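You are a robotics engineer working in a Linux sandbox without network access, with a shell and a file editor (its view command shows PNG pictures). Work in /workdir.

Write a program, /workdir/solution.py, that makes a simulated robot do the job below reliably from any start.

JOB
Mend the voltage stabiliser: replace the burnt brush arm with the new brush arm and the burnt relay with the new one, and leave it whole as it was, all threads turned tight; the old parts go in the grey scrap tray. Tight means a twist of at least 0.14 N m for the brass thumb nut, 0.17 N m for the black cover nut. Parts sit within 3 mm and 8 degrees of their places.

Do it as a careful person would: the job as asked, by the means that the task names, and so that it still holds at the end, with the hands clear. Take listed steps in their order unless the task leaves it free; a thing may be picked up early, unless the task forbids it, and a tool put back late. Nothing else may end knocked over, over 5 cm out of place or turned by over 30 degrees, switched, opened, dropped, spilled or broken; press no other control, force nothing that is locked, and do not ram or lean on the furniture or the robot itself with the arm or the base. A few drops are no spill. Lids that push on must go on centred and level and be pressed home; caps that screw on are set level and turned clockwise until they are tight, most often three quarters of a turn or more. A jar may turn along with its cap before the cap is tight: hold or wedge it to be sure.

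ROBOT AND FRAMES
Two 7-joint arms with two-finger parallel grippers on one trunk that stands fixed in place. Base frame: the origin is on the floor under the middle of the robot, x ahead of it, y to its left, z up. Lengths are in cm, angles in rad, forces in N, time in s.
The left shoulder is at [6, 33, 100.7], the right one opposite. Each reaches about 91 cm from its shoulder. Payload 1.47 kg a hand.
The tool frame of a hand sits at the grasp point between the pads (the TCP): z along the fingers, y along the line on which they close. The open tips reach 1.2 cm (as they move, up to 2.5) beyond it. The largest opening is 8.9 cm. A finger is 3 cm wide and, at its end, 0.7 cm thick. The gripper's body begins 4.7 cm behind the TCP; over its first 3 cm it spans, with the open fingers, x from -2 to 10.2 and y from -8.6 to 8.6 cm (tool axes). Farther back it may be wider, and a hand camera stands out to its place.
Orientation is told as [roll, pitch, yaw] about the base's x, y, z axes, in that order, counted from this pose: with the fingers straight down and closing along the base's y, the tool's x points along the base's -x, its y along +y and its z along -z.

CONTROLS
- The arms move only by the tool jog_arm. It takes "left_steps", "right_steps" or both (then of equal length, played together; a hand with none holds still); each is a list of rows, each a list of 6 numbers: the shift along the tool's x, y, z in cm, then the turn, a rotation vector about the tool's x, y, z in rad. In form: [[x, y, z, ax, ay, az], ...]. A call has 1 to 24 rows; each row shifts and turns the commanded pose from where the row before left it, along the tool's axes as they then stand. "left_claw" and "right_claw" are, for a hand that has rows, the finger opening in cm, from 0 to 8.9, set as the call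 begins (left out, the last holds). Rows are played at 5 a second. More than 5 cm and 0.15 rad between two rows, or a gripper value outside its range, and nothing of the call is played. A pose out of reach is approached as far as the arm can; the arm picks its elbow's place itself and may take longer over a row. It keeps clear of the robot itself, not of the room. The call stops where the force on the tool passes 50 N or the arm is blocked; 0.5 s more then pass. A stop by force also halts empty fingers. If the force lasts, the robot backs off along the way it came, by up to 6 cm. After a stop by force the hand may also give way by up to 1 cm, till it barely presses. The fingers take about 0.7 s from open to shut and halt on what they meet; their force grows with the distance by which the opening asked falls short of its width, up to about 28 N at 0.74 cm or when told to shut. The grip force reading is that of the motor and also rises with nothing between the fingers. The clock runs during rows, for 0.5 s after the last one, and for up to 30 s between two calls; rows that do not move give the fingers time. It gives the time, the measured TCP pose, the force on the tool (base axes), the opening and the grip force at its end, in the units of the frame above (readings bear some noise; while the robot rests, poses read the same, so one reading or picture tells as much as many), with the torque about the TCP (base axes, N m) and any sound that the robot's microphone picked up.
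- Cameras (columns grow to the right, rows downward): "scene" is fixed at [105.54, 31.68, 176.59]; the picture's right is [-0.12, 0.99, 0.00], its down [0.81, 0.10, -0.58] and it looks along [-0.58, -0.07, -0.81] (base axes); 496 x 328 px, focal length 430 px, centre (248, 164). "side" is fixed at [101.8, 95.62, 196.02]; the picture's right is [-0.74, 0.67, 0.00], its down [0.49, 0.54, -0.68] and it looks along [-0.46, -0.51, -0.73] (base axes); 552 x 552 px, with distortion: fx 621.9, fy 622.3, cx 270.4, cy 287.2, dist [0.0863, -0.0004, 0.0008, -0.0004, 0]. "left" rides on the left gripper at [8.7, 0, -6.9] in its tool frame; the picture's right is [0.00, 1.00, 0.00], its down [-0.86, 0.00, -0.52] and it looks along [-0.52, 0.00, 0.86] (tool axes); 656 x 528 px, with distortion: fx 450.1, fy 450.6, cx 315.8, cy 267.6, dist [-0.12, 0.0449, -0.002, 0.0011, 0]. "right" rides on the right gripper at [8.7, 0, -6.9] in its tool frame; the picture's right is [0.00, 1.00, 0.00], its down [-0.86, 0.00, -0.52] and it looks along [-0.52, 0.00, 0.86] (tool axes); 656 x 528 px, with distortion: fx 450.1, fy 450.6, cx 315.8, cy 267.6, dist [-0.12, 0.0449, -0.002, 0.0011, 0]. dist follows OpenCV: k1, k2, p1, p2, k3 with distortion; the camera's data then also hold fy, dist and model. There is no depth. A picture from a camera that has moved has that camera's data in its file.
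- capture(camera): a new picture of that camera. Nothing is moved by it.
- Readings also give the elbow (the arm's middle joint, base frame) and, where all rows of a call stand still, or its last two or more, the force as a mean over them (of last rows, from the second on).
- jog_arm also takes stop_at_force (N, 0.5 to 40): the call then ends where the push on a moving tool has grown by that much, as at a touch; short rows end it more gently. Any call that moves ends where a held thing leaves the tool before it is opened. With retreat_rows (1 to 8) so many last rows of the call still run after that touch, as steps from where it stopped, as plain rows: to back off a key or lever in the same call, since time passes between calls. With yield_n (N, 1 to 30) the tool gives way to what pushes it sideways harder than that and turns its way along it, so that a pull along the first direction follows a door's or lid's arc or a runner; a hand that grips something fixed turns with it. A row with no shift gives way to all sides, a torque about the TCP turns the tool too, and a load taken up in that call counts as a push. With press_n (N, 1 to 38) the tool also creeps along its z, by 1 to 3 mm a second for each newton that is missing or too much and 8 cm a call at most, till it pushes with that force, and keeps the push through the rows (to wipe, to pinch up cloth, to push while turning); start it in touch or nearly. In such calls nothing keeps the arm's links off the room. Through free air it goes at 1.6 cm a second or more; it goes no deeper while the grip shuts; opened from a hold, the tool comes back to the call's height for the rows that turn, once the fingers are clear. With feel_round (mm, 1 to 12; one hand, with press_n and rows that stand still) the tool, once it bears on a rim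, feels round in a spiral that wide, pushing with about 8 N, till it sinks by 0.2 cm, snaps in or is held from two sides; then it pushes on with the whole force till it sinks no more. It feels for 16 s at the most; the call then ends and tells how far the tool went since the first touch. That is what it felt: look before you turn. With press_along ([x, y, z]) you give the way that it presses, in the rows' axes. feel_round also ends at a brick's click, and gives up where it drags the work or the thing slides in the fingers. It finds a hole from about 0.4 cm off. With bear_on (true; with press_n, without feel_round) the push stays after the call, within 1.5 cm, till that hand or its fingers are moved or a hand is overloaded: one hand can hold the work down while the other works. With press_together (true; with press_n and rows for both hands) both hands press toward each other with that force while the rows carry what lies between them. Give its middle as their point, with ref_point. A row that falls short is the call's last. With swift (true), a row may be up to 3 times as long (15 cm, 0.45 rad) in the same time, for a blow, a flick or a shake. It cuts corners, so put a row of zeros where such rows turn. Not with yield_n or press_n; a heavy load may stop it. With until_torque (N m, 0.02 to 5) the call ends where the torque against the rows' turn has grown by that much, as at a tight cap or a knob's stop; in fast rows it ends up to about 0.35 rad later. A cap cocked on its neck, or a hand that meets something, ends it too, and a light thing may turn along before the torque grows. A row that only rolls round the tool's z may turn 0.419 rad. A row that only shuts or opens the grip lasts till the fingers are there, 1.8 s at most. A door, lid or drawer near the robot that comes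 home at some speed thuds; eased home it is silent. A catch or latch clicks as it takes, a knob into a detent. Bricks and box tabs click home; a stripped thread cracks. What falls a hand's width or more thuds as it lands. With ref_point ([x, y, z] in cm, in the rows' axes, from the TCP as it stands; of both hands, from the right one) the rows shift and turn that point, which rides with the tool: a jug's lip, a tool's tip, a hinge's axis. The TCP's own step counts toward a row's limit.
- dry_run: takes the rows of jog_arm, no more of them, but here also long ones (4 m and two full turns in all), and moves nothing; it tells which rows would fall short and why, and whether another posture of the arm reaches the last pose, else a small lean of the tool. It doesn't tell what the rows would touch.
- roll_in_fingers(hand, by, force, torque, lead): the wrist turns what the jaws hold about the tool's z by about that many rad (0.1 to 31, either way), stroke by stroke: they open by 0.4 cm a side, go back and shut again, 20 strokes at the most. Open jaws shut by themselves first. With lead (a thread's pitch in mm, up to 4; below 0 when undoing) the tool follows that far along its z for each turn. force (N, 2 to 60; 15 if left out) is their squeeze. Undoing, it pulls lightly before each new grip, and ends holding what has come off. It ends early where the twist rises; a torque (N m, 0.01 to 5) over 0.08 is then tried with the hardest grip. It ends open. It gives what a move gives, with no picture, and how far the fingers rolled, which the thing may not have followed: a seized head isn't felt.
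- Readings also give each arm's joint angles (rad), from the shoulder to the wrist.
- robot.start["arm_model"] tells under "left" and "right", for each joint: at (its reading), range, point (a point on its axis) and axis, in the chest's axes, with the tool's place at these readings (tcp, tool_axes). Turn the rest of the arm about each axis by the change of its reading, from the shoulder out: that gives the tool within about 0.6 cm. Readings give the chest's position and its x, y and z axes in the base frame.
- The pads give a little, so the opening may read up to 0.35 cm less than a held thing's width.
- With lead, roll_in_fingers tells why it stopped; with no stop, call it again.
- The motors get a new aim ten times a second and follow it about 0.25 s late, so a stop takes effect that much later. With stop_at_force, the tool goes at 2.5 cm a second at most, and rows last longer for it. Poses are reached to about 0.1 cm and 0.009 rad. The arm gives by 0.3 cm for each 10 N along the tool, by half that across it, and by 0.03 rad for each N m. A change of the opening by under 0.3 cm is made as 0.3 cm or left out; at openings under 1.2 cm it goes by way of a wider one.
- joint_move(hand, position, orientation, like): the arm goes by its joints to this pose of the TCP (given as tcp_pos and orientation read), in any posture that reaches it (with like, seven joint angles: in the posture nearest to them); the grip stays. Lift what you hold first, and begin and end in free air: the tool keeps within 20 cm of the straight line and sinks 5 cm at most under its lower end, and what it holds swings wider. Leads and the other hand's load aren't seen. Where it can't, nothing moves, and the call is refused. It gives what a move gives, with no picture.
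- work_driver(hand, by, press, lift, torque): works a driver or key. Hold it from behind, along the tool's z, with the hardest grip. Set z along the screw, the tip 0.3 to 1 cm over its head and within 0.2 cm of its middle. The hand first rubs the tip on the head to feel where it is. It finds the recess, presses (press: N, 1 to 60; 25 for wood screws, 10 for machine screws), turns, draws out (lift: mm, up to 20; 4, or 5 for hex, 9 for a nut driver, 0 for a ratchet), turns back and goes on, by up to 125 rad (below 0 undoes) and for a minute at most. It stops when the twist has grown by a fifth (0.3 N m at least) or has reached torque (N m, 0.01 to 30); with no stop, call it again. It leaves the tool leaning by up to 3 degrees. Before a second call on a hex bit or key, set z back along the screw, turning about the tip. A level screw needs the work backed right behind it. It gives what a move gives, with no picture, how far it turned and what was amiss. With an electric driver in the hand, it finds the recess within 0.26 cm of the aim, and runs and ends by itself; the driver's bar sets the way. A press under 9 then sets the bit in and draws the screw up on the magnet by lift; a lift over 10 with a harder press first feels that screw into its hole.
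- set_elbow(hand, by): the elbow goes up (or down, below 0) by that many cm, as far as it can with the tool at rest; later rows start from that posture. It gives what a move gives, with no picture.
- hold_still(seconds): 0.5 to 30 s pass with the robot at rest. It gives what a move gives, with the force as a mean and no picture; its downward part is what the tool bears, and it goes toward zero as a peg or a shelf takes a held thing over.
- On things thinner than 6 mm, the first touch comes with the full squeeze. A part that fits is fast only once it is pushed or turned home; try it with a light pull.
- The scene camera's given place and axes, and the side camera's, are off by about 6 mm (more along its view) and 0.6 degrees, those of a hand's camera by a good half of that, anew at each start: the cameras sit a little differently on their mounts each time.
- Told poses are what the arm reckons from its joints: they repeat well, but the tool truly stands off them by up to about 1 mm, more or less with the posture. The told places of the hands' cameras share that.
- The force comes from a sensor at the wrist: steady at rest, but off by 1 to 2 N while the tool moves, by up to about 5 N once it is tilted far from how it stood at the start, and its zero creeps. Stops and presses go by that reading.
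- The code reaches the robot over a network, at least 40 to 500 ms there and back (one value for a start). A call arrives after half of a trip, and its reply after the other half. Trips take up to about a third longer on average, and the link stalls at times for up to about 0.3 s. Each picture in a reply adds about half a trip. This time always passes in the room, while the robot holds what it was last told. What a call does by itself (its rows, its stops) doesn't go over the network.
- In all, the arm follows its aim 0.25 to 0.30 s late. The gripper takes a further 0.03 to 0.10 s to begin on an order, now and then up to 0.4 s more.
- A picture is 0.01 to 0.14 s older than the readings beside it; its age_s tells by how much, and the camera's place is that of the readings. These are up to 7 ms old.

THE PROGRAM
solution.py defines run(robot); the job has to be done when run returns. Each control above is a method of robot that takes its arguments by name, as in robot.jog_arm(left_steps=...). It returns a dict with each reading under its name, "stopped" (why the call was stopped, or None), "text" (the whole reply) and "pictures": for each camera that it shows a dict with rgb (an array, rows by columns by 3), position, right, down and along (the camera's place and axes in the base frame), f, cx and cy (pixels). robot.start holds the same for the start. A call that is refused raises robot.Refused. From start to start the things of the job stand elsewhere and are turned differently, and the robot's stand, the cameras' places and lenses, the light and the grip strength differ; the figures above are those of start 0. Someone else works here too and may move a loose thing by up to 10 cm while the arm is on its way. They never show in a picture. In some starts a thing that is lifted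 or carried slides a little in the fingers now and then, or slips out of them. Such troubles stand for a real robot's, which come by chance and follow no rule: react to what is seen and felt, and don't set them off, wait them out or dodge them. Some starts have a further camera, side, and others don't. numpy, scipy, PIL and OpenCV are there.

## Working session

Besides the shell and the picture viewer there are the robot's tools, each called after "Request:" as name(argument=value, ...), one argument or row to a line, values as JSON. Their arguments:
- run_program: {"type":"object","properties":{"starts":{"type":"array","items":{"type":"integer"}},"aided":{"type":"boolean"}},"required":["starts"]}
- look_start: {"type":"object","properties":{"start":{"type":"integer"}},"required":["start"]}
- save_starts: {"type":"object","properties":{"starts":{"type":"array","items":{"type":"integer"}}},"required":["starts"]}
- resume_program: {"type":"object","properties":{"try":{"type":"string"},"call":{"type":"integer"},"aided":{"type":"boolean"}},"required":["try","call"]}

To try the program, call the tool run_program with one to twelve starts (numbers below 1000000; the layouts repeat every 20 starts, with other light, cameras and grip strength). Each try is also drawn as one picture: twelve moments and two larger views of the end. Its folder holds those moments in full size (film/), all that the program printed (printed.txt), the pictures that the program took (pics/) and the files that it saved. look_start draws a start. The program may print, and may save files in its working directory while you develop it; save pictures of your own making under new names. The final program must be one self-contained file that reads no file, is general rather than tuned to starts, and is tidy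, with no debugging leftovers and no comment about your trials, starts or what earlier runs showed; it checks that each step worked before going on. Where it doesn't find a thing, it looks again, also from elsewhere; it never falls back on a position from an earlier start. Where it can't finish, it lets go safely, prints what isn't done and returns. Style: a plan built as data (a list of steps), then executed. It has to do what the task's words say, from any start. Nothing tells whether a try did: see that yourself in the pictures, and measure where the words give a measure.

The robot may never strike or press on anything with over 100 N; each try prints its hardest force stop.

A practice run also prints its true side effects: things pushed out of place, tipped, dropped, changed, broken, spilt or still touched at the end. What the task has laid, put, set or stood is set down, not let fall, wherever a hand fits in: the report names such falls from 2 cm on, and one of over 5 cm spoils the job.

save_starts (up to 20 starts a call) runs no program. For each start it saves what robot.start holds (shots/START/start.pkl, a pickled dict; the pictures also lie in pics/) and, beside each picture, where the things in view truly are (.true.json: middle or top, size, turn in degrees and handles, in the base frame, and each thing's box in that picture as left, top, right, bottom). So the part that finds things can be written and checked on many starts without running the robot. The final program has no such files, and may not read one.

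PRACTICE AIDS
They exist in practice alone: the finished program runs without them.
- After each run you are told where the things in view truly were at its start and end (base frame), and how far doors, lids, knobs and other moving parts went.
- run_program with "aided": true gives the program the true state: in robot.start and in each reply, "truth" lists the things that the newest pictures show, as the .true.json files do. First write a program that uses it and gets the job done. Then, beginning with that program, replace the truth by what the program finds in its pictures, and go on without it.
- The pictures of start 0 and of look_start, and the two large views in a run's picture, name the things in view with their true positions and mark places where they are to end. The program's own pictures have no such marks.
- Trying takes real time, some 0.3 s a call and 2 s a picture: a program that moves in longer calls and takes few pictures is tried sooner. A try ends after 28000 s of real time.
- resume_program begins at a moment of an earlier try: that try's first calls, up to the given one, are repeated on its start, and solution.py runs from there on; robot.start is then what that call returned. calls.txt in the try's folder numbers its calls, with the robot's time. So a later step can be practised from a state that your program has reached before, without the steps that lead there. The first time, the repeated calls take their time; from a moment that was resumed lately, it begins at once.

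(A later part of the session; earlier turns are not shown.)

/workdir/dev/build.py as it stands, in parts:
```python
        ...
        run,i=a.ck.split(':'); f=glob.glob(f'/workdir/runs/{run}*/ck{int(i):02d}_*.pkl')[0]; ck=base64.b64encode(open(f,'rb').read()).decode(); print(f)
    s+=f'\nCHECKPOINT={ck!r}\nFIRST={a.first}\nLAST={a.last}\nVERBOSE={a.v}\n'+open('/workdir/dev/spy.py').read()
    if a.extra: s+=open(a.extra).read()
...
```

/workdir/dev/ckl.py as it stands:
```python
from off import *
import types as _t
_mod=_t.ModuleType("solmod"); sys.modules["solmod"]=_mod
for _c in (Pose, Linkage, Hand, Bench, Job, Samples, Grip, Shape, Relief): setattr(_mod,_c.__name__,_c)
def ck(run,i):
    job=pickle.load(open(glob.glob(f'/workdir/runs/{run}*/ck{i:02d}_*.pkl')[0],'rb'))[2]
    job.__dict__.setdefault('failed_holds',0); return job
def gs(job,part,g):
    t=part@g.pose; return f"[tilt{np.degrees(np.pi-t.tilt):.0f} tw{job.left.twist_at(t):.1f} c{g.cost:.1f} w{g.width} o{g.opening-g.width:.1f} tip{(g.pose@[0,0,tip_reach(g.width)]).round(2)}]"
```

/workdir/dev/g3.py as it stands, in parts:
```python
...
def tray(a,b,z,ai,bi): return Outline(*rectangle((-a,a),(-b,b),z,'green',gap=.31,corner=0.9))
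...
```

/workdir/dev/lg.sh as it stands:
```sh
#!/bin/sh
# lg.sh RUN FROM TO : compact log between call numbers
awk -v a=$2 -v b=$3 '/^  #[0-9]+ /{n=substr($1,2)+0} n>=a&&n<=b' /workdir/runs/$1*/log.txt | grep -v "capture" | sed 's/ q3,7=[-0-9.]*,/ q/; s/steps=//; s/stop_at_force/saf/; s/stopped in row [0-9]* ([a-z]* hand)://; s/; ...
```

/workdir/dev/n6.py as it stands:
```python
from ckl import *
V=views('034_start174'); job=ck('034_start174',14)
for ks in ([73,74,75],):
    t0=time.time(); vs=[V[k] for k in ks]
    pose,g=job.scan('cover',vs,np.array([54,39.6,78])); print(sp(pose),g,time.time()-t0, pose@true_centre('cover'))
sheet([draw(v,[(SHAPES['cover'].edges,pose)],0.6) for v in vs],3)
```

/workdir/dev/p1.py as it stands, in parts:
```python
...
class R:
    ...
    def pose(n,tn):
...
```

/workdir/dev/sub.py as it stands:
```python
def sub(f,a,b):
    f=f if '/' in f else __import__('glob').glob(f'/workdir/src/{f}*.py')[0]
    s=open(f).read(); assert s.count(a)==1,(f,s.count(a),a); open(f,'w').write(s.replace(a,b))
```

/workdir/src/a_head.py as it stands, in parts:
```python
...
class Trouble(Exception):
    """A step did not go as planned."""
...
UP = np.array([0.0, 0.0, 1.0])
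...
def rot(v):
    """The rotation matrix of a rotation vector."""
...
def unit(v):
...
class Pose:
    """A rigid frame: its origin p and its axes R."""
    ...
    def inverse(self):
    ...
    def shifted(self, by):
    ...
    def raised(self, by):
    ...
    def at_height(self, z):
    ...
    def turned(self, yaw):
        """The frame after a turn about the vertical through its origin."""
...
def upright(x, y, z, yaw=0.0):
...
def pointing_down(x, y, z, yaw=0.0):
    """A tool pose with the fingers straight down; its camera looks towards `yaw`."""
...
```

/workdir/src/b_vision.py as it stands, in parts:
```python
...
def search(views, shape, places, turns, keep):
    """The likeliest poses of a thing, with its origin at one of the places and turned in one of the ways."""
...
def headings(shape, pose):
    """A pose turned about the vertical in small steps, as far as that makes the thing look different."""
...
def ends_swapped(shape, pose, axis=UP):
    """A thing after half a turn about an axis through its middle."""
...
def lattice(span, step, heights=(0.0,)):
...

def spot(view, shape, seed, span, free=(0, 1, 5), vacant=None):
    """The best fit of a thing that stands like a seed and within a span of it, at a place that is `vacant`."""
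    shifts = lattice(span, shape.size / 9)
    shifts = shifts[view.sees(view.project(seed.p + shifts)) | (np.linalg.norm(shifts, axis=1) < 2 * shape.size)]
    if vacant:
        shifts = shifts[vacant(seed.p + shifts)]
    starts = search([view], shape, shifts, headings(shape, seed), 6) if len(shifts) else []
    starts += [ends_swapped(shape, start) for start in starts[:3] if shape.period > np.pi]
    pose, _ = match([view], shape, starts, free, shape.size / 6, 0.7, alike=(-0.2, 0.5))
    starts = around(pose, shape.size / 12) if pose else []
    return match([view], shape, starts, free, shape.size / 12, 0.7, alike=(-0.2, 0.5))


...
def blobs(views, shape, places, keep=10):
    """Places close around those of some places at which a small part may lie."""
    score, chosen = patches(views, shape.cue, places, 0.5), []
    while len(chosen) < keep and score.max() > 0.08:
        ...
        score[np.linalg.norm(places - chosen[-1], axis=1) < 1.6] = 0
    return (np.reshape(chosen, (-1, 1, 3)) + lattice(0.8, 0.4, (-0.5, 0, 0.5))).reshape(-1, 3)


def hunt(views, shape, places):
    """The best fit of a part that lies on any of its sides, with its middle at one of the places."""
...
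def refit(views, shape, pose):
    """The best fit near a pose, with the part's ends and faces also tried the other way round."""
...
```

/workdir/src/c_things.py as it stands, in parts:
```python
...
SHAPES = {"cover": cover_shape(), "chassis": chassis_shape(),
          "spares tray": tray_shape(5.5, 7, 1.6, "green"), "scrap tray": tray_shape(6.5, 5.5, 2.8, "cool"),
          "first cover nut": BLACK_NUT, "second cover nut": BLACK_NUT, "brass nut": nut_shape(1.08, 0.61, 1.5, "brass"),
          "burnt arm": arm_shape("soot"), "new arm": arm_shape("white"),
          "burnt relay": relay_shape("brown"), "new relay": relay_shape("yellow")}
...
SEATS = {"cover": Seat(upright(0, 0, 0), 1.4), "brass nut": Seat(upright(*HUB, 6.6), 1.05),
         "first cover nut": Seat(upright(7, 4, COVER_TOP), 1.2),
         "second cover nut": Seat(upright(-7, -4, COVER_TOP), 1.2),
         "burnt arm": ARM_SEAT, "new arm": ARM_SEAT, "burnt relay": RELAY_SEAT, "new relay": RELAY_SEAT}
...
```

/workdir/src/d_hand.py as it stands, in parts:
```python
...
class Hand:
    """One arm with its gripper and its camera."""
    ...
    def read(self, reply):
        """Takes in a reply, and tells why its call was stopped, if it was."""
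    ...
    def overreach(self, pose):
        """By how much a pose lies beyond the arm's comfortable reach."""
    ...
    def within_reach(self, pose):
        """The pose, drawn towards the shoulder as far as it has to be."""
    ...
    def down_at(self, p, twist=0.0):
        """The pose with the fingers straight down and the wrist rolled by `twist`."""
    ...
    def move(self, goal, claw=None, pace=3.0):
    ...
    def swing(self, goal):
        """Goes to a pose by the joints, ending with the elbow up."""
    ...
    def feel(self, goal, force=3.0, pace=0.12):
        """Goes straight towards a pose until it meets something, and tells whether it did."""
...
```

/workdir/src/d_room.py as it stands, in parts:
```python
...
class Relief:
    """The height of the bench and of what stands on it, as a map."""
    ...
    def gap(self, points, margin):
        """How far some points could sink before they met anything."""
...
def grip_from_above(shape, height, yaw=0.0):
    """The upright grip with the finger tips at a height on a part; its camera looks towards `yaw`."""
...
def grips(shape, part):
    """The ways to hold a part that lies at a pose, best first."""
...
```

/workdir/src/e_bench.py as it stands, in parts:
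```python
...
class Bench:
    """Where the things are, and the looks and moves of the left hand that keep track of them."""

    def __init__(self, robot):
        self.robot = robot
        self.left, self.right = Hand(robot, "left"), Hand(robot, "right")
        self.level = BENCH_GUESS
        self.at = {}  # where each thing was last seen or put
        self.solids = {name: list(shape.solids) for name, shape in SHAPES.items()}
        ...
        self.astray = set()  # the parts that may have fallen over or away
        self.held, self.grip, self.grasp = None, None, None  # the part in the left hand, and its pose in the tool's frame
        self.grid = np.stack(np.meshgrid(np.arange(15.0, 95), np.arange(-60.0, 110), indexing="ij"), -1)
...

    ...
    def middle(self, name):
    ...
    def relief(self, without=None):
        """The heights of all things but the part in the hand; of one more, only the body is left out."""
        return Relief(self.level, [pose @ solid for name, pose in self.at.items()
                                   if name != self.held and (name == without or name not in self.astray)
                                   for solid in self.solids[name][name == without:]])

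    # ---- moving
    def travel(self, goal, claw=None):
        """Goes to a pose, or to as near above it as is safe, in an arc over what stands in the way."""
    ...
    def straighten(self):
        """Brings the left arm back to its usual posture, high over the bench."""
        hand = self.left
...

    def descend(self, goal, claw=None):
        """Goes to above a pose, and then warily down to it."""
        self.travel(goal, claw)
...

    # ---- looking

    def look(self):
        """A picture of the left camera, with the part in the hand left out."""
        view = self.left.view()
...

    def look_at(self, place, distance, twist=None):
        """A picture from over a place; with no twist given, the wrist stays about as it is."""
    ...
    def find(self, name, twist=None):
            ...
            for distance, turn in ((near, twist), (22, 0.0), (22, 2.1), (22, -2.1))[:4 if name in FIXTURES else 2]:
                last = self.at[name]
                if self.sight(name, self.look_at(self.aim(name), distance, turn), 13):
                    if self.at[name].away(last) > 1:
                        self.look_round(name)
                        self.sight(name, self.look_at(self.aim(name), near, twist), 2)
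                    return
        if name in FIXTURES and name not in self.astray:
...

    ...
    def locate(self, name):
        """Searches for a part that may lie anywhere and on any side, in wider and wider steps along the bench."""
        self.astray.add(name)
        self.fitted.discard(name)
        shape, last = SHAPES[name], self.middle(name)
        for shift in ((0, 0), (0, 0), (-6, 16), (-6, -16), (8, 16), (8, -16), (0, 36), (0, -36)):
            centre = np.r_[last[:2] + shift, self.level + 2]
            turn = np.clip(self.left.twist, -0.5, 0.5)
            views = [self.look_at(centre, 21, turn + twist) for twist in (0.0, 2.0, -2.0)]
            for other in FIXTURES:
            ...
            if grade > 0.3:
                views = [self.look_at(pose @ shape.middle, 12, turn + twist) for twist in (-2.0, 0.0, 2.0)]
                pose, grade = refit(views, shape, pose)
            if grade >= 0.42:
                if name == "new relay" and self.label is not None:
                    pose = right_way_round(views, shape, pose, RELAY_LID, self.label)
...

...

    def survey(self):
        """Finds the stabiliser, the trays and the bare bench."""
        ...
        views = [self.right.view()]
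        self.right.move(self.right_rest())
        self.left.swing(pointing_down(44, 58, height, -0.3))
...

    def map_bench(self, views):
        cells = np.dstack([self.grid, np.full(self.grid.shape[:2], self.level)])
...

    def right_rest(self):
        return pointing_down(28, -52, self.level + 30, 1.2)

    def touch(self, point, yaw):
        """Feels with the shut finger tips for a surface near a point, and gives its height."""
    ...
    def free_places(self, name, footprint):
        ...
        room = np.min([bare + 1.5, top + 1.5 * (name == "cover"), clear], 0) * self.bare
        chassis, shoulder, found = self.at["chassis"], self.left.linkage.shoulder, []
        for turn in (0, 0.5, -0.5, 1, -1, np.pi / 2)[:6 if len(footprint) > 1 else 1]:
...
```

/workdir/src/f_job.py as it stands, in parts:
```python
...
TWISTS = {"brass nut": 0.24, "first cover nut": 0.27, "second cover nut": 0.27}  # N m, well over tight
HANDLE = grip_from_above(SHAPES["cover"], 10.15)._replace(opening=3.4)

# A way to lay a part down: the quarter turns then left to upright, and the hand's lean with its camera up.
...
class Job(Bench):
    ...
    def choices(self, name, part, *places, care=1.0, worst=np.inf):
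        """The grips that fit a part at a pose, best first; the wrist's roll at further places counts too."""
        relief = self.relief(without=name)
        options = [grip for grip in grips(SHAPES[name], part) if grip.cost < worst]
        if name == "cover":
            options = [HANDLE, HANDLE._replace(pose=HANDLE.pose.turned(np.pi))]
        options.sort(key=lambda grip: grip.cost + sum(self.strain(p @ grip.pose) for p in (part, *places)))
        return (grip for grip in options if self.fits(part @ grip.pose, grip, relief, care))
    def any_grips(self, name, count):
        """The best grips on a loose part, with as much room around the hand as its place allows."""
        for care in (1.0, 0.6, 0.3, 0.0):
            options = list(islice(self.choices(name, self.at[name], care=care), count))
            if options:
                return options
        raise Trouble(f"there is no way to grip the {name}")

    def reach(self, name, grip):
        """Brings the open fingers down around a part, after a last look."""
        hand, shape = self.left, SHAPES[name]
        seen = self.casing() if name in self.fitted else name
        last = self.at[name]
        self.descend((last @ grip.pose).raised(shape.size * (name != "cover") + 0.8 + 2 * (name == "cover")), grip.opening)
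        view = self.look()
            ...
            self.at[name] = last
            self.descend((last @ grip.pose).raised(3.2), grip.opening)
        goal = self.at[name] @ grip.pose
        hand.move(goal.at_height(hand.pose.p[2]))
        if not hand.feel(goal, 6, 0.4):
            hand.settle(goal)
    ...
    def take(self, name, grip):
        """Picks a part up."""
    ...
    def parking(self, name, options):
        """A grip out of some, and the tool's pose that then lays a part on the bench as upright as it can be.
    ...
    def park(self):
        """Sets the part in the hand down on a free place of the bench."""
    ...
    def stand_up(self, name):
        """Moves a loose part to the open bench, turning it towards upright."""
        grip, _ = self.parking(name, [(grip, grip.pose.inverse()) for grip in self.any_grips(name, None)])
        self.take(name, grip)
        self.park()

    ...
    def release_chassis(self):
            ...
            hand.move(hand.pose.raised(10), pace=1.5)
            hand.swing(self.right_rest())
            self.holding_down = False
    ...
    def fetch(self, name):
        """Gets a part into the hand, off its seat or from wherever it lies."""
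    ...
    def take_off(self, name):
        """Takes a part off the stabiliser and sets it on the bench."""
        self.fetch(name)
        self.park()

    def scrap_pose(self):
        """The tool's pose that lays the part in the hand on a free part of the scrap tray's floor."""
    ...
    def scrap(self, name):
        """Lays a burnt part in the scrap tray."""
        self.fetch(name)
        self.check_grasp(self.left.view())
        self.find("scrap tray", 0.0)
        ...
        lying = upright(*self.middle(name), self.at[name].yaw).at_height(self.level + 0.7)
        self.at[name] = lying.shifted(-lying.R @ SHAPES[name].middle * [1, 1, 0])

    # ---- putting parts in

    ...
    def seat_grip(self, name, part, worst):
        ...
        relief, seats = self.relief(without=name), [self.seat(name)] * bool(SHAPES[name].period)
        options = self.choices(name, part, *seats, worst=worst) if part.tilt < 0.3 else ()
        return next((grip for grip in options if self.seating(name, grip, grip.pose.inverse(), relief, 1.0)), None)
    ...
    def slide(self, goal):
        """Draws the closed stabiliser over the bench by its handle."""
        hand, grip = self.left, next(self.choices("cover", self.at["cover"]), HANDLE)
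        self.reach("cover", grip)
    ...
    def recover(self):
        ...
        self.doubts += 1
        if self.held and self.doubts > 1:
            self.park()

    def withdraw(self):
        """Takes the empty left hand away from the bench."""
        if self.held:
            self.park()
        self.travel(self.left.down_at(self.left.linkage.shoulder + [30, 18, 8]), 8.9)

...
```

View /workdir/pics/m.png

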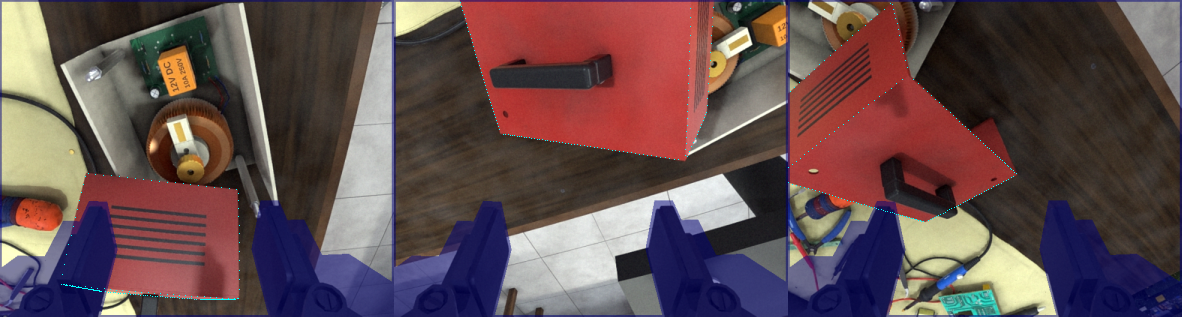

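```bash
cd /workdir/dev && python - <<'E'
import sys; sys.path.insert(0,'.')
from sub import sub
sub('b_vision','''    turns = [Pose(-pose.R @ shape.middle, pose.R) for R in shape.rests for pose in headings(shape, Pose(0 * UP, R))]
    starts = search(views, shape, places, turns, 12) if len(places) else []
''','''    starts = []
    for R in shape.rests if len(places) else ():
        turns = [Pose(-pose.R @ shape.middle, pose.R) for pose in headings(shape, Pose(0 * UP, R))]
        starts += search(views, shape, places, turns, max(20 // len(shape.rests), 2))
''')
E
python n4.py | cut -c1-70 | awk '{print $1,$4,$7,$9,$10}' | tr '\n' ';'; echo; python n6.py; cat g16.py | head -40
```

```text
0 black 0 2 g0.91;1 brass 0 1 g0.89;2 brass 0 2 g0.91;3 brass 0 1 g0.91;4 brass 162 161 g0.73;5 brass 0 3 g0.63;6 brass 0 2 g0.84;7 brass 44 46 g0.75;8 brass 44 46 g0.80;9 brass 44 163 g0.51;10 brass 44 46 g0.81;11 brass 165 163 g0.65;12 brass 165 163 g0.65;13 brass 165 163 g0.64;14 brass 162 162 g0.64;15 brass 0 3 g0.54;16 black 180 178 g0.87;17 brass 0 1 g0.83;18 brass 90 89 g0.48;19 brass 90 91 g0.74;20 brass 90 90 g0.70;21 brass 61 85 g0.35;22 black 0 2 g0.87;23 brass 0 2 g0.87;24 black 0 1 g0.91;25 black 0 1 g0.91;26 black 0 2 g0.88;27 brass 166 165 g0.85;28 black 0 2 g0.89;29 black 180 179 g0.89;
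(58.52,34.27,79.77 y77.3 t31.3) 0.8554458613423491 5.569201231002808 [59.227 37.521 85.238]
from off import *
ims=[];lab=[]
for run in sys.argv[1:]:
  for d in sorted(glob.glob(f'/workdir/runs/{run}*')):
    V=views(d.split('/')[-1])[:5]; b=Bench.__new__(Bench); b.level=76.; b.grid=np.stack(np.meshgrid(np.arange(15.0, 95), np.arange(-60.0, 110), indexing="ij"), -1); b.map_bench(V)
    im=np.dstack([b.bare*200,b.top*100,b.top*0]).astype(np.uint8)
    for v in V:
        for t in v.m['truth'] or []:
            if 'tray' in t['name'] or 'stabil' in t['name']: cv2.circle(im,(int(t['centre'][1]+60),int(t['centre'][0]-15)),2,(255,255,255),-1)
    ims.append(cv2.resize(im,None,fx=1.6,fy=1.6,interpolation=cv2.INTER_NEAREST)); lab.append(d[-3:])
sheet(ims,4,labels=lab)
```

```bash
cd /workdir/dev && sh lg.sh 034_start170 308 332 190 | grep -v "g0.[0-4]" | tail -42; cat p2.py
```

```text
 #308 t544.4 lift_out>feel 7:[0,0.01,-2.45] saf=9 > p[57.35,24.76,86.86] F[-1.1,-0.2,-0.4] Tz0.0 w1.58 q1.285 
 TRUE burnt brush arm 57.0 24.0 84.1 -112.0 3
 GRASP burnt arm None None None 
 #310 t545.5 travel>move 2:[0,0,-0.75] > p[57.37,24.73,87.61] F[-1.1,-0.1,-0.7] Tz0.0 w1.58 q1.293 
 #311 t546.6 travel>move 2:[0,0,-1.14] > p[57.37,24.73,88.76] F[-1.2,-0.3,-0.6] Tz0.0 w1.58 q1.295 
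 #312 t550.5 look_at>travel 16:[-8.02,32.82,-1.29,-0.06,0.04,1.91] > p[59.09,-14.8,91.08] F[-1.3,-0.4,-0.3] Tz0.02 w1.58 q0.068 
FORCED DROP burnt arm
 #313 t551.7 look_at>travel 2:[0] claw=2.18 > p[59.11,-14.78,91.1] F[-1.22,-0.33,-0.15] Tz0.02 w2.11 q0.066 heard: thud
 #314 t553.0 look_at>travel 2:[0] claw=0.0 > p[59.11,-14.77,91.1] F[-1.25,-0.32,-0.11] Tz0.02 w0.0 q0.066 
TROUBLE the part slipped from the fingers @ look_at>travel>arrive>follow>jog>read
 #315 t554.2 recover 3:[0] > p[59.11,-14.78,91.1] F[-1.25,-0.32,-0.17] Tz0.02 w0.0 q0.066 
 #316 t555.4 recover>claw 1:[0] claw=2.7 > p[59.11,-14.78,91.1] F[-1.21,-0.31,-0.17] Tz0.01 w2.67 q0.066 
 #317 t557.4 recover>feel 7:[-0.22,-0.01,-3.03] saf=15 > p[58.74,-14.45,94.13] F[-1.2,-0.4,-0.3] Tz0.01 w2.67 q0.063 
 #318 t558.6 look_at>travel 3:[-1.52,-0.04,-4.95,0,0,-0.06] claw=7.0 > p[57.34,-13.06,98.92] F[-1.1,-0.2,-0.1] Tz0.0 w7.0 q0.119 
 TRUE burnt brush arm 62.0 -16.6 77.2 -145.0 180
 #320 t562.5 look_at>travel 16:[0.1,-0.01,0.01,0,0,2.0] claw=7.0 > p[57.33,-13.3,98.9] F[-1.2,-0.5,-0.3] Tz0.02 w7.0 q-1.794 
 #322 t568.2 look_at>travel 24:[-0.05,0,-0.05,0,0,-3.31] claw=7.0 > p[57.34,-13.29,98.81] F[-1.3,-0.3,-0.3] Tz0.01 w7.0 q1.375 
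 #323 t570.0 look_at>travel 6:[0.01,-0.02,-0.01,0,0,-0.69] claw=7.0 > p[57.31,-13.24,98.9] F[-1.0,-0.5,-0.3] Tz0.01 w7.0 q2.032 
 match scrap tray n5 (60.11,-15.61,76.00 y106.5 t0.0) -> (59.86,-15.29,76.00 y106.3 t0.0) mid[59.86, -15.29, 76.17] g0.99
 match burnt arm n12 (60.85,-17.52,76.85 y30.0 t180.0) -> (63.18,-15.66,77.42 y-144.6 t178.0) mid[61.93, -16.56, 76.88] g0.88
 match burnt arm n8 (63.18,-15.66,77.42 y-144.6 t178.0) -> (63.18,-15.66,77.42 y-144.6 t178.0) mid[61.93, -16.56, 76.88] g0.88
 cpu 2.6
 #325 t574.5 look_at>travel 5:[-0.61,2.44,10.52,-0.08,-0.05,-0.01] claw=7.0 > p[60.53,-15.29,88.73] F[-1.1,-0.5,-0.1] Tz0.02 w7.0 q2.019 
 #327 t578.4 look_at>travel 16:[-0.02,-0.07,0.04,0,0,2.0] claw=7.0 > p[60.39,-15.18,88.69] F[-1.1,-0.6,-0.2] Tz0.03 w7.0 q0.147 
 #329 t582.3 look_at>travel 16:[0.07,-0.06,0.02,0,0,2.0] claw=7.0 > p[60.48,-15.31,88.7] F[-1.2,-0.6,-0.3] Tz0.03 w7.0 q-1.742 
 match burnt arm n8 (63.18,-15.66,77.42 y-144.6 t178.0) -> (63.18,-15.67,77.44 y-144.8 t178.9) mid[61.93, -16.57, 76.94] g0.90
TROUBLE there is no way to grip the burnt arm @ <module>>run>attempt>scrap>fetch>any_grips
 #331 t583.9 recover 3:[0] > p[60.48,-15.32,88.7] F[-1.17,-0.59,-0.25] Tz0.02 w7.0 q-1.742 
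 #332 t585.9 recover>feel 7:[-0.18,-0.49,-2.95] saf=15 > p[60.53,-15.31,91.71] F[-1.2,-0.6,-0.2] Tz0.02 w7.0 q-1.759 
from p1 import *
rng=np.random.default_rng(int(sys.argv[2]) if len(sys.argv)>2 else 0)
def rests(n):
    sh=SHAPES[n]; R=list(sh.rests)
    if 'relay' in n: R=[np.eye(3),ON_SIDE,ON_END,ON_TOP]
    if 'arm' in n: R=[rot([0,-0.157,0]),ON_TOP,ON_SIDE,ON_SIDE.T,ON_END.T]
    return R
for s in map(int,sys.argv[1].split(',')):
    job,T=job_for(s); h=job.left
    job.reserved['cover']=job.free_places("cover", block((-8.6, 8.6), (-6.1, 6.1), (0,), 2))[0]
    job.fitted-={'cover','first cover nut','second cover nut','brass nut','burnt arm','burnt relay'}
    job.at['cover']=job.reserved['cover'].raised(-.8); del job.at['first cover nut'],job.at['second cover nut']
    for n in ('brass nut','new arm','new relay'):
        for k,R0 in enumerate(rests(n)):
          for where in ('bench','bench','chassis'):
            sh=SHAPES[n]; t0=time.time()
            if where=='bench':
                P=job.free_places(n,np.zeros((1,3))); c=P[rng.integers(min(len(P),600))].p
            else: c=job.at['chassis']@[rng.uniform(3,6.5),rng.uniform(1.5,4)*rng.choice([1,-1.2]),0]
            Rm=rot_z(rng.uniform(0,6.3))@R0; pose=Pose(c-Rm@sh.middle,Rm); job.at[n]=pose; job.held=None
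            rel=Relief(job.level,[p@so for m,p in job.at.items() if m!=n for so in job.solids[m]])
            job.at[n]=pose=pose.raised(-rel.gap(pose@sh.points,0)); out=[]
            for it in range(5):
                relief, seats = job.relief(without=n), [job.seat(n)] * bool(sh.period)
                options = job.choices(n, job.at[n], *seats) if job.at[n].tilt < 0.3 else ()
                g = next((g for g in options if g.cost < 4.4 and job.seating(n, g, g.pose.inverse(), relief, 1.0)), None)
                if g: out.append('OK'); break
                try:
                    options = [(grip, grip.pose.inverse()) for grip in job.choices(n, job.at[n])]
                    if not options: out.append('NOGRIP'); break
                    g,_=job.parking(n,options); t=job.at[n]@g.pose
                    job.held,job.grip,job.grasp=n,g,g.pose.inverse(); _,tool=job.parking(n,[(g,job.grasp)]); job.held=None
                    p=tool@job.grasp; out.append(f"w{g.width}:{np.degrees(np.pi-t.tilt):.0f}>{np.degrees(np.pi-tool.tilt):.0f}=t{np.degrees(p.tilt):.0f}")
                    top=p.R@np.where(np.abs(p.R[2])==np.abs(p.R[2]).max(),np.sign(p.R[2]),0); R=rot(unit(np.cross(top,UP)+1e-9)*np.arccos(min(top[2],1)))@p.R
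                    p=at_rest(sh,Pose(p@sh.middle-R@sh.middle,R)); job.at[n]=p.raised(job.level-(p@sh.points)[:,2].min())
                except Trouble as e: out.append('NOPARK'); job.held=None; break
            print(s,n,k,where,' '.join(out),f'{time.time()-t0:.0f}s')
        del job.at[n]
```

```bash
cd /workdir/dev && sed -i 's/self\.left\b/self.hand/g' ../src/e_bench.py ../src/f_job.py && python - <<'E'
import sys; sys.path.insert(0,'.')
from sub import sub
sub('e_bench','''        self.hand, self.right = Hand(robot, "left"), Hand(robot, "right")
''','''        self.left, self.right = Hand(robot, "left"), Hand(robot, "right")
        self.hand = self.left  # the hand at work: the right one only fetches what the left one cannot
''')
sub('e_bench','and the looks and moves of the left hand that keep track of them','and the looks and moves that keep track of them')
sub('e_bench',"  # the part in the left hand, and its pose in the tool's frame","  # the part in the hand, and its pose in the tool's frame")
sub('e_bench','Brings the left arm back','Brings the arm back')
sub('e_bench','A picture of the left camera,',"A picture of the hand's camera,")
sub('e_bench','chassis, shoulder, found = self.at["chassis"], self.hand.linkage.shoulder, []','chassis, shoulder, found = self.at["chassis"], self.left.linkage.shoulder, []')
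sub('e_bench','''    def right_rest(self):
        return pointing_down(28, -52, self.level + 30, 1.2)

''','')
sub('e_bench','''    # ---- looking
''','''    def rest(self, hand):
        """Where a hand waits, out of the other one's way."""
        if hand is self.right:
            return pointing_down(28, -52, self.level + 30, 1.2)
        return hand.down_at(hand.linkage.shoulder + [30, 18, 8])

    def work_with(self, hand):
        """Lets a hand take over from the other, empty one."""
        if hand is not self.hand:
            self.travel(self.rest(self.hand))
            self.hand = hand

    # ---- looking
''')
sub('e_bench','self.right.move(self.right_rest())','self.right.move(self.rest(self.right))')
sub('f_job','hand.swing(self.right_rest())','hand.swing(self.rest(hand))')
sub('f_job','''        """Takes the empty left hand away from the bench."""
        if self.held:
            self.park()
        self.travel(self.hand.down_at(self.hand.linkage.shoulder + [30, 18, 8]), 8.9)''','''        """Takes the empty hand away from the bench."""
        if self.held:
            self.park()
        self.travel(self.rest(self.hand), 8.9)''')
sub('f_job','''        """The best grips on a loose part, with as much room around the hand as its place allows."""
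        for care in (1.0, 0.6, 0.3, 0.0):
            options = list(islice(self.choices(name, self.at[name], care=care), count))
            if options:
                return options
        raise Trouble(f"there is no way to grip the {name}")
''','''        """The best grips on a loose part, with as much room around the hand as its place allows.

        The right hand takes over if the part lies too far off for the left one.
        """
        above = pointing_down(*self.middle(name)).raised(7)
        for care in (1.0, 1.0, 0.6, 0.3, 0.0):
            options = list(islice(self.choices(name, self.at[name], care=care), count))
            if options:
                return options
            if self.left.overreach(above) > 0 > self.right.overreach(above):
                self.work_with(self.right)
        raise NoGrip(f"there is no way to grip the {name}")
''')
sub('f_job','''        relief = self.relief(without=name)
        options = [grip for grip in grips(SHAPES[name], part) if grip.cost < worst]
        if name == "cover":
            options = [HANDLE, HANDLE._replace(pose=HANDLE.pose.turned(np.pi))]
''','''        relief = self.relief(without=name)
        options = HANDLES if name == "cover" else grips(SHAPES[name], part)
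        options = [grip for grip in options if grip.cost < worst]
''')
sub('f_job','''HANDLE = grip_from_above(SHAPES["cover"], 10.15)._replace(opening=3.4)
''','''HANDLES = [grip_from_above(SHAPES["cover"], 10.15, yaw)._replace(opening=3.4) for yaw in (0, np.pi)]
HANDLES += [grip._replace(pose=grip.pose @ Pose([0, 0, 2.2]) @ Pose(0 * UP, rot([0, lean, 0])) @ Pose([0, 0, -2.5]), cost=3)
            for grip in HANDLES for lean in (0.45, -0.45)]
''')
sub('f_job','next(self.choices("cover", self.at["cover"]), HANDLE)','next(self.choices("cover", self.at["cover"], worst=1), HANDLES[0])')
sub('e_bench','''        """The heights of all things but the part in the hand; of one more, only the body is left out."""
        return Relief(self.level, [pose @ solid for name, pose in self.at.items()
                                   if name != self.held and (name == without or name not in self.astray)
                                   for solid in self.solids[name][name == without:]])
''','''        """The heights of all things but the part in the hand; of one more, only what sticks out of its body."""
        solids = [pose @ solid for name, pose in self.at.items() if name not in (without, self.held, *self.astray)
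                  for solid in self.solids[name]]
        if without not in (None, self.held, "cover"):
            solids += [self.at[without] @ solid for solid in self.solids[without][1:]]
        return Relief(self.level, solids)
''')
sub('f_job','''        last = self.at[name]
        self.descend((last @ grip.pose).raised(shape.size * (name != "cover") + 0.8 + 2 * (name == "cover")), grip.opening)
''','''        last = self.at[name]
        across = (last @ grip.pose).R[:, 1]
        away = unit(UP - across * across[2])
        above = (last @ grip.pose).shifted(away * (2.8 if name == "cover" else shape.size + 0.8))
        self.descend(above, grip.opening)
''')
sub('f_job','''            self.descend((last @ grip.pose).raised(3.2), grip.opening)
        goal = self.at[name] @ grip.pose
        hand.move(goal.at_height(hand.pose.p[2]))
''','''            self.descend(above, grip.opening)
        goal = self.at[name] @ grip.pose
        hand.move(goal.shifted(away * (away @ (hand.pose.p - goal.p))))
''')
sub('f_job','''        hand, fitted = self.hand, name in self.fitted
        self.fitted.discard(name)
        if hand.feel(hand.pose.raised(SEATS[name].entry + 0.4 if fitted else 1.2), 9, 0.4):
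            raise Trouble(f"the {name} is caught")
        if name == "cover":
            hand.move(hand.pose.raised(8 * fitted + 0.5), pace=0.8)
''','''        hand, fitted = self.hand, name in self.fitted
        self.fitted.discard(name)
        if hand.feel(hand.pose.raised(SEATS[name].entry + 0.4 if fitted else 1.2), 9, 0.4):
            raise Trouble(f"the {name} is caught")
        sunk = -self.relief().gap(hand.pose @ self.grasp @ SHAPES[name].points, 1.0)
        if name == "cover" and hand.feel(hand.within_reach(hand.pose.raised(max(sunk + 0.8, 0.5))), 12, 0.5):
            raise Trouble(f"the {name} is caught")
''')
sub('f_job','''        else:
            self.astray.add(name)

    def stand_up''','''        else:
            self.astray.add(name)
        self.work_with(self.left)

    def stand_up''')
sub('f_job','''        """Lays a burnt part in the scrap tray."""
        self.fetch(name)
''','''        """Lays a burnt part in the scrap tray, unless it has come to lie where no hand fits in there."""
        try:
            self.fetch(name)
        except NoGrip:
            if (np.abs(self.at["scrap tray"].inverse() @ self.middle(name)) > [6, 5, 3]).any():
                raise
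            return self.work_with(self.left)
''')
sub('f_job','''lying.shifted(-lying.R @ SHAPES[name].middle * [1, 1, 0])
''','''lying.shifted(-lying.R @ SHAPES[name].middle * [1, 1, 0])
        self.work_with(self.left)
''')
sub('f_job','''        if self.held and self.doubts > 1:
            self.park()
''','''        if self.held and (self.doubts > 1 or hand is self.right):
            self.park()
        self.work_with(self.left)
''')
sub('f_job','''        else:
            self.fetch(name)
            raise Trouble(f"the {name} does not get tight")
''','''        else:
            self.take_off(name)
            self.astray.add(name)
            raise Trouble(f"the {name} does not get tight")
''')
sub('e_bench','''        shape, last = SHAPES[name], self.middle(name)
        for shift in''','''        shape, last, heading = SHAPES[name], self.middle(name), self.at[name].R[:, 0]
        far, near = (31, 16) if name == "cover" else (21, 12)
        for shift in''')
sub('e_bench','self.look_at(centre, 21, turn + twist)','self.look_at(centre, far, turn + twist)')
sub('e_bench','''                views = [self.look_at(pose @ shape.middle, 12, turn + twist) for twist in (-2.0, 0.0, 2.0)]
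                pose, grade = refit(views, shape, pose)
            if grade >= 0.42:
''','''                middle = pose @ shape.middle
                views = [self.look_at(middle, near, turn + twist) for twist in (-2.0, 0.0, 2.0)]
                pose, grade = refit(views, shape, pose)
                if grade < 0.7:
                    pose, grade = max((pose, grade), hunt(views, shape, middle + NEARBY), key=lambda m: m[1])
            if grade >= 0.42:
                if name == "cover" and pose.R[:, 0] @ heading < 0:
                    pose = ends_swapped(shape, pose, pose.R[:, 2])
''')
sub('b_vision','(np.reshape(chosen, (-1, 1, 3)) + lattice(0.8, 0.4, (-0.5, 0, 0.5))).reshape(-1, 3)','(np.reshape(chosen, (-1, 1, 3)) + NEARBY).reshape(-1, 3)')
sub('b_vision','''def spot(view''','''NEARBY = lattice(0.8, 0.4, (-0.5, 0, 0.5))


def spot(view''')
E
sed -n 1,60p ../src/a_head.py; grep -n "self.hand" ../src/e_bench.py | sed -n 1,60p | cut -c1-140 | grep -n "swing\|survey\|move(pointing\|views.append"; grep -n "job.left\|right_rest" p1.py x7.py x8.py spy.py | cut -c1-150
```

```text
"""Mends the voltage stabiliser: a new brush arm and a new relay, the burnt ones in the scrap tray.

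The left hand does the work and measures everything by fitting edge models to the pictures of its
camera. The right hand holds the chassis down while the relay is pulled. Lengths are in cm.
"""
from collections import namedtuple
from functools import lru_cache, partial
from itertools import islice

import cv2
import numpy as np
from scipy.ndimage import gaussian_filter, gaussian_filter1d
from scipy.spatial.transform import Rotation


class Trouble(Exception):
    """A step did not go as planned."""


# ---------------------------------------------------------------- frames and kinematics

UP = np.array([0.0, 0.0, 1.0])
DOWN = np.diag([-1.0, 1.0, -1.0])  # the tool's axes with the fingers straight down
WRIST = 24.7  # how far the wrist lies behind the TCP


def rot(v):
    """The rotation matrix of a rotation vector."""
    return cv2.Rodrigues(np.asarray(v, float))[0]


def rotvec(R):
    return Rotation.from_matrix(R).as_rotvec()


def rot_z(a):
    c, s = np.cos(a), np.sin(a)
    return np.array([[c, -s, 0], [s, c, 0], [0, 0, 1.0]])


def wrap(a, period=2 * np.pi):
    return (a + period / 2) % period - period / 2


def length(v):
    return float(np.linalg.norm(v))


def unit(v):
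    return np.asarray(v, float) / length(v)


class Pose:
    """A rigid frame: its origin p and its axes R."""

    def __init__(self, p, R=None):
        self.p = np.array(p, float)
        self.R = np.eye(3) if R is None else np.array(R, float)

    def __matmul__(self, other):
13:227:        self.hand.swing(pointing_down(44, 58, height, -0.3))
14:228:        views.append(self.hand.view())
15:230:            self.hand.move(pointing_down(48, y, height, yaw))
16:231:            views.append(self.hand.view())
18:242:                views.append(self.hand.view())
p1.py:24:    t=part@g.pose; return f"[tilt{np.degrees(np.pi-t.tilt):.0f} tw{job.left.twist_at(t):.1f} c{g.cost:.1f} w{g.width} o{g.opening-g.width:.1f
p1.py:27:    t0=time.time(); job,T=job_for(s); h=job.left; out=[f"== {s} box {sp(job.at['chassis'])}"]
x7.py:12:        if "left_steps" in kw and job and job.held and job.left.load and _D.get("wait") is not None and job.held not in job.fitted:
x7.py:19:                call(left_steps=[STILL] * 2, left_claw=job.left.opening + 0.6)
x8.py:10:    try: job.left.jog([STILL])
spy.py:67:    _log(f"STEP {index} {step} call {_S['n']} t{_S['t']} level {job.level:.2f} mount {np.round(job.left.mount, 4).tolist()}")
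spy.py:69:    job.robot = job.left.robot = job.right.robot = None
spy.py:71:    job.robot = job.left.robot = job.right.robot = r
spy.py:81:        job.robot = job.left.robot = job.right.robot = spy
spy.py:82:        for o, d in ((job, dict(outline=None, doubts=0)), (job.left, dict(aim=None, rest=np.zeros(3))), (job.right, dict(aim=None, rest=np.z
```

```bash
cd /workdir/dev && python - <<'E'
import sys,re; sys.path.insert(0,'.')
from sub import sub
sub('a_head','''    """A step did not go as planned."""
''','''    """A step did not go as planned."""


class NoGrip(Trouble):
    """A part lies where no hand fits in."""
''')
sub('a_head','''camera. The right hand holds the chassis down while the relay is pulled. Lengths are in cm.''','''camera. The right hand holds the chassis down while the relay is pulled, and fetches parts that have
fallen out of the left one's reach. Lengths are in cm.''')
sub('f_job','''        options = self.choices(name, part, *seats, worst=worst) if part.tilt < 0.3 else ()''','''        options = self.choices(name, part, *seats, worst=worst) if part.tilt < 0.3 or name == "cover" else ()''')
sub('f_job','''        """Moves a loose part to the open bench, turning it towards upright."""
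        grip, _ = self.parking(name, [(grip, grip.pose.inverse()) for grip in self.any_grips(name, None)])
        self.take(name, grip)
''','''        """Moves a loose part to the open bench, turning it towards upright."""
        options = [(grip, grip.pose.inverse()) for grip in self.any_grips(name, None)]
        self.take(name, options[0][0] if name == "cover" else self.parking(name, options)[0])
''')
s=open('/workdir/src/e_bench.py').read()
a=s.index('    def survey'); b=s.index('    def map_bench')
s=s[:a]+s[a:b].replace('self.hand','self.left')+s[b:]
open('/workdir/src/e_bench.py','w').write(s)
sub('/workdir/dev/spy.py','dict(outline=None, doubts=0)','dict(outline=None, doubts=0, hand=job.left)')
sub('/workdir/dev/ckl.py',"job.__dict__.setdefault('failed_holds',0);","job.__dict__.setdefault('failed_holds',0); job.__dict__.setdefault('hand',job.left);")
E
cat x8.py build.py; sed -n 1,22p p1.py; ls ../runs/034_start176/ck16* ../runs/034_start173/ck11* ../runs/034_start170/ck09*
```

```text
def _hover_drop(job, name, rng):
    """drop where the part hovers over its seat, or on the way there"""
    job.fetch(name) if "burnt" in name or "nut" in name else job.fetch_for_seat(name)
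    tool = job.seat(name) @ job.grasp.inverse()
    if "nut" in name: tool = job.seating(name, job.grip, job.grasp, job.relief()) or tool
    far = rng.random() < 0.5
    shift = np.r_[rng.uniform(-3, 3, 2), rng.uniform(2, 6)] if far else np.r_[rng.uniform(-.2, .2, 2), rng.uniform(0.3, 1.5)]
    job.descend(tool.raised(SEATS[name].entry).shifted(shift))
    _arm_drop(0.0)
    try: job.left.jog([STILL])
    except Trouble: pass
    job.recover()
def _case(job, name, then, rng):
    try: _hover_drop(job, name, rng)
    except Trouble as t: _print("CASE", name, "setup failed", t); attempt(job, "recover"); return
    _log("CASE", name); tr = attempt(job, then, name); _print("CASE", name, then, tr or "OK", _S["n"]); _log("CASE END", name, tr or "OK")
    if tr: attempt(job, "recover"); job.held and attempt(job, "park")
    _pk.dump(_S["views"], open("views.pkl", "wb"))
def _hold(self, name):
    self.fetch_for_seat(name); self.park()
Job.hold = _hold
def extra(job):
    global TRIES
    TRIES = 3; rng = _rng(job)
    _case(job, "brass nut", "take_off", rng)
    _case(job, "burnt arm", "scrap", rng)
    _case(job, "burnt relay", "scrap", rng)
    _case(job, "new arm", "put_on", rng)
    _case(job, "brass nut", "screw_on", rng)
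    _case(job, "new relay", "plug_in", rng)
import sys,glob,base64,argparse
a=argparse.ArgumentParser(); a.add_argument('--final',action='store_true'); a.add_argument('--ck'); a.add_argument('--first',type=int); a.add_argument('--last',type=int); a.add_argument('--extra'); a.add_argument('-v',action='store_true')
a=a.parse_args()
s=''.join(open(f).read() for f in sorted(glob.glob('/workdir/src/?_*.py')))
if not a.final:
    ck=''
    if a.ck:
        run,i=a.ck.split(':'); f=glob.glob(f'/workdir/runs/{run}*/ck{int(i):02d}_*.pkl')[0]; ck=base64.b64encode(open(f,'rb').read()).decode(); print(f)
    s+=f'\nCHECKPOINT={ck!r}\nFIRST={a.first}\nLAST={a.last}\nVERBOSE={a.v}\n'+open('/workdir/dev/spy.py').read()
    if a.extra: s+=open(a.extra).read()
compile(s,'solution.py','exec')
open('/workdir/solution.py','w').write(s)
from off import *
class R:
    class Refused(Exception): pass
def job_for(s):
    r=R(); r.start=pickle.load(open(f'/workdir/shots/{s}/start.pkl','rb')); job=Job(r)
    T={}
    for f in glob.glob(f'/workdir/shots/{s}/pics/*.true.json'):
        for t in json.load(open(f))['things']: T.setdefault(t['name'],t)
    T.setdefault('grey scrap tray',dict(centre=[*(T['scrap'].get('centre') or T['scrap'].get('top'))[:2],77.4],yaw=-90))
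    def pose(n,tn):
        t=T[tn]; Rm=rot_z(np.radians(t['yaw'])); return Pose(np.array(t['centre'])-Rm@true_centre(n),Rm)
    for tn,n in NAMES.items():
        if n in('chassis','new arm','new relay','spares tray','scrap tray'): job.at[n]=pose(n,tn)
    job.at['chassis']=job.at['chassis'].at_height(76); job.at['cover']=job.at['chassis']
    for n in ('spares tray','scrap tray'): job.at[n]=job.at[n].at_height(76)
    job.at['new arm']=job.at['new arm'].at_height(77.4); job.at['new relay']=job.at['new relay'].at_height(77.7)
    for n in ('new arm','new relay'): job.solids['spares tray'].append(job.at['spares tray'].inverse()@job.at[n]@HOLDERS[n])
    job.at.update({n:job.seat(n) for n in('first cover nut','second cover nut')})
    V=[room_view(r.start['pictures'][c]) for c in('scene','side') if c in r.start['pictures']]
    job.map_bench(V)
    d=job.grid-job.at['chassis'].p[:2]; job.bare|=((abs(d[...,0])<13)&(d[...,1]>0)&(d[...,1]<45)).astype(np.uint8)
    return job,T
../runs/034_start170/ck09_296.pkl
../runs/034_start173/ck11_346.pkl
../runs/034_start176/ck16_679.pkl
```

```bash
cd /workdir/dev && (timeout 500 python p1.py 0,4,5,9,13 | cut -c1-260); cd .. && python dev/build.py --ck 034_start176:16
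```

```text
== 0 box (60.10,28.00,76.00 y-65.0 t0.0) cover->(61.00,57.00,76.00 y-65.0 t0.0) of 1191 first->(69.00,42.00,76.00 y163.2 t0.0) tw0.0 secon->(53.00,43.00,76.00 y158.5 t0.0) tw0.0 brass->(53.00,11.00,76.00 y123.6 t0.0) tw0.0 
  burnt arm [tilt0 tw1.1 c1.0 w1.6 o1.1 tip[0.7  0.   0.22]] 
  scrap burnt arm: tilt12 tw0.0 low0.35 at[-1.   1.   1.3] 
  new arm [tilt0 tw0.9 c1.0 w1.6 o1.1 tip[0.7  0.   0.22]] seat tw1.1 
  brass nut [tilt0 tw0.2 c0.4 w2.16 o1.1 tip[0.   0.   0.25]] seat tw0.2 
  hold side-1 ease1.06 [tilt0 tw-0.6 c0.0 w2.8 o1.0 tip[0. 0. 1.]] room-1.20 
  scrap burnt relay: tilt12 tw-0.0 low0.39 at[ 2.  -1.   2.8] 
  new relay [tilt8 tw1.0 c0.8 w2.1 o1.1 tip[0.06 0.   1.25]] seat tw1.0 
  cover [tilt0 tw1.5 c0.0 w1.400000000000001 o2.0 tip[ 0.    0.   10.15]] seat tw1.0 
  first cover nut [tilt0 tw0.0 c0.4 w2.34 o1.1 tip[0.  0.  0.2]] seat tw0.1 
  second cover nut [tilt0 tw0.2 c0.4 w2.34 o1.1 tip[0.  0.  0.2]] seat tw0.2 1s
== 4 box (68.20,7.50,76.00 y-88.0 t0.0) shift [-4.3  2.1  0. ] cover->(64.00,37.00,76.00 y-88.0 t0.0) of 1884 first->(57.00,-5.00,76.00 y66.5 t0.0) tw0.8 secon->(59.00,23.00,76.00 y-138.9 t0.0) tw-1.6 brass->(65.00,23.00,76.00 y41.3 t0.0) tw1.6 
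  burnt arm [tilt0 tw1.2 c1.0 w1.6 o1.1 tip[0.7  0.   0.22]] 
  scrap burnt arm: tilt36 tw-0.0 low0.35 at[ 2.  -0.   2.2] 
  new arm [tilt16 tw0.6 c3.2 w1.6 o1.1 tip[2.12 0.   0.62]] seat tw1.2 
  brass nut [tilt0 tw1.5 c0.4 w2.16 o1.1 tip[0.   0.   0.25]] seat tw-0.1 
  hold side-1 ease0.83 [tilt0 tw-0.5 c0.0 w2.8 o1.0 tip[0. 0. 1.]] room0.90 
  scrap burnt relay: tilt36 tw0.0 low0.65 at[-2.   1.   2.8] 
  new relay [tilt40 tw-0.9 c3.4 w2.8 o1.1 tip[0.   1.02 1.99]] seat tw-0.5 
  cover [tilt0 tw1.6 c0.0 w1.400000000000001 o2.0 tip[ 0.    0.   10.15]] seat tw1.2 
  first cover nut [tilt0 tw0.6 c0.4 w2.34 o1.1 tip[0.  0.  0.2]] seat tw-0.2 
  second cover nut [tilt0 tw-1.7 c0.4 w2.34 o1.1 tip[0.  0.  0.2]] seat tw-0.1 2s
== 5 box (62.50,21.30,76.00 y-94.0 t0.0) cover->(62.00,48.00,76.00 y-94.0 t0.0) of 1338 first->(55.00,4.00,76.00 y104.0 t0.0) tw0.0 secon->(63.00,5.00,76.00 y95.7 t0.0) tw0.0 brass->(52.00,34.00,76.00 y127.4 t0.0) tw0.0 
  burnt arm [tilt0 tw1.5 c1.0 w1.6 o1.1 tip[0.7  0.   0.22]] 
  scrap burnt arm: tilt36 tw0.0 low0.35 at[-1.  -0.   2.2] 
  new arm [tilt0 tw1.2 c1.0 w1.6 o1.1 tip[0.7  0.   0.22]] seat tw1.5 
  brass nut [tilt0 tw0.2 c0.4 w2.16 o1.1 tip[0.   0.   0.25]] seat tw0.2 
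  hold side-1 ease1.01 [tilt0 tw-0.2 c0.0 w2.8 o1.0 tip[0. 0. 1.]] room-1.20 
  scrap burnt relay: tilt36 tw0.0 low1.70 at[-2.  -1.   3.9] 
  new relay [tilt16 tw-0.3 c1.9 w2.8 o0.6 tip[0.   0.17 1.07]] seat tw-0.2 
  cover [tilt0 tw-1.2 c0.0 w1.4 o2.0 tip[ 0.    0.   10.15]] seat tw-1.7 
  first cover nut [tilt0 tw0.0 c0.4 w2.34 o1.1 tip[0.  0.  0.2]] seat tw0.0 
  second cover nut [tilt0 tw0.2 c0.4 w2.34 o1.1 tip[0.  0.  0.2]] seat tw0.2 1s
== 9 box (51.70,24.40,76.00 y-90.0 t0.0) cover->(52.00,44.00,76.00 y0.0 t0.0) of 35 first->(52.00,7.00,76.00 y109.0 t0.0) tw0.0 secon->(63.00,9.00,76.00 y100.4 t0.0) tw0.0 brass->(65.00,24.00,76.00 y119.8 t0.0) tw0.0 
  burnt arm [tilt0 tw1.4 c1.0 w1.6 o1.1 tip[0.7  0.   0.22]] 
  scrap burnt arm: tilt24 tw0.0 low0.35 at[-1.   1.   1.8] 
  new arm [tilt0 tw0.5 c1.0 w1.6 o1.1 tip[0.7  0.   0.22]] seat tw1.4 
  brass nut [tilt0 tw0.1 c0.4 w2.16 o1.1 tip[0.   0.   0.25]] seat tw0.1 
  hold side-1 ease0.91 [tilt0 tw-0.3 c0.0 w2.8 o1.0 tip[0. 0. 1.]] room1.00 
  scrap burnt relay: tilt24 tw1.6 low0.35 at[ 1.  -1.   2.9] 
  new relay [tilt8 tw0.6 c0.8 w2.1 o1.1 tip[0.06 0.   1.25]] seat tw1.3 
  cover [tilt0 tw0.2 c0.0 w1.400000000000001 o2.0 tip[ 0.    0.   10.15]] seat tw1.4 
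  first cover nut [tilt0 tw-0.1 c0.4 w2.34 o1.1 tip[0.  0.  0.2]] seat tw-0.0 
  second cover nut [tilt0 tw-0.2 c0.4 w2.34 o1.1 tip[0.  0.  0.2]] seat tw-0.2 1s
== 13 box (52.90,17.60,76.00 y-66.0 t0.0) cover->(49.00,45.00,76.00 y-66.0 t0.0) of 1243 first->(59.00,33.00,76.00 y165.7 t0.0) tw0.0 secon->(59.00,4.00,76.00 y131.1 t0.0) tw0.0 brass->(61.00,27.00,76.00 y154.4 t0.0) tw0.0 
  burnt arm [tilt0 tw0.9 c1.0 w1.6 o1.1 tip[0.7  0.   0.22]] 
  scrap burnt arm: tilt0 tw-0.0 low0.35 at[-1.  -1.   1.4] 
  new arm [tilt0 tw0.9 c1.0 w1.6 o1.1 tip[0.7  0.   0.22]] seat tw0.9 
  brass nut [tilt0 tw-0.4 c0.4 w2.16 o1.1 tip[0.   0.   0.25]] seat tw0.1 
  hold side-1 ease0.85 [tilt0 tw-0.8 c0.0 w2.8 o1.0 tip[0. 0. 1.]] room0.40 
  scrap burnt relay: tilt0 tw1.6 low0.35 at[-2.   2.   2.8] 
  new relay [tilt0 tw-0.6 c0.9 w2.8 o1.1 tip[ 0.   -0.5   1.05]] seat tw-0.8 
  cover [tilt0 tw1.4 c0.0 w1.400000000000001 o2.0 tip[ 0.    0.   10.15]] seat tw0.8 
  first cover nut [tilt0 tw-0.1 c0.4 w2.34 o1.1 tip[0.  0.  0.2]] seat tw-0.1 
  second cover nut [tilt0 tw-0.0 c0.4 w2.34 o1.1 tip[0.  0.  0.2]] seat tw-0.0 1s
/workdir/runs/034_start176/ck16_679.pkl
```

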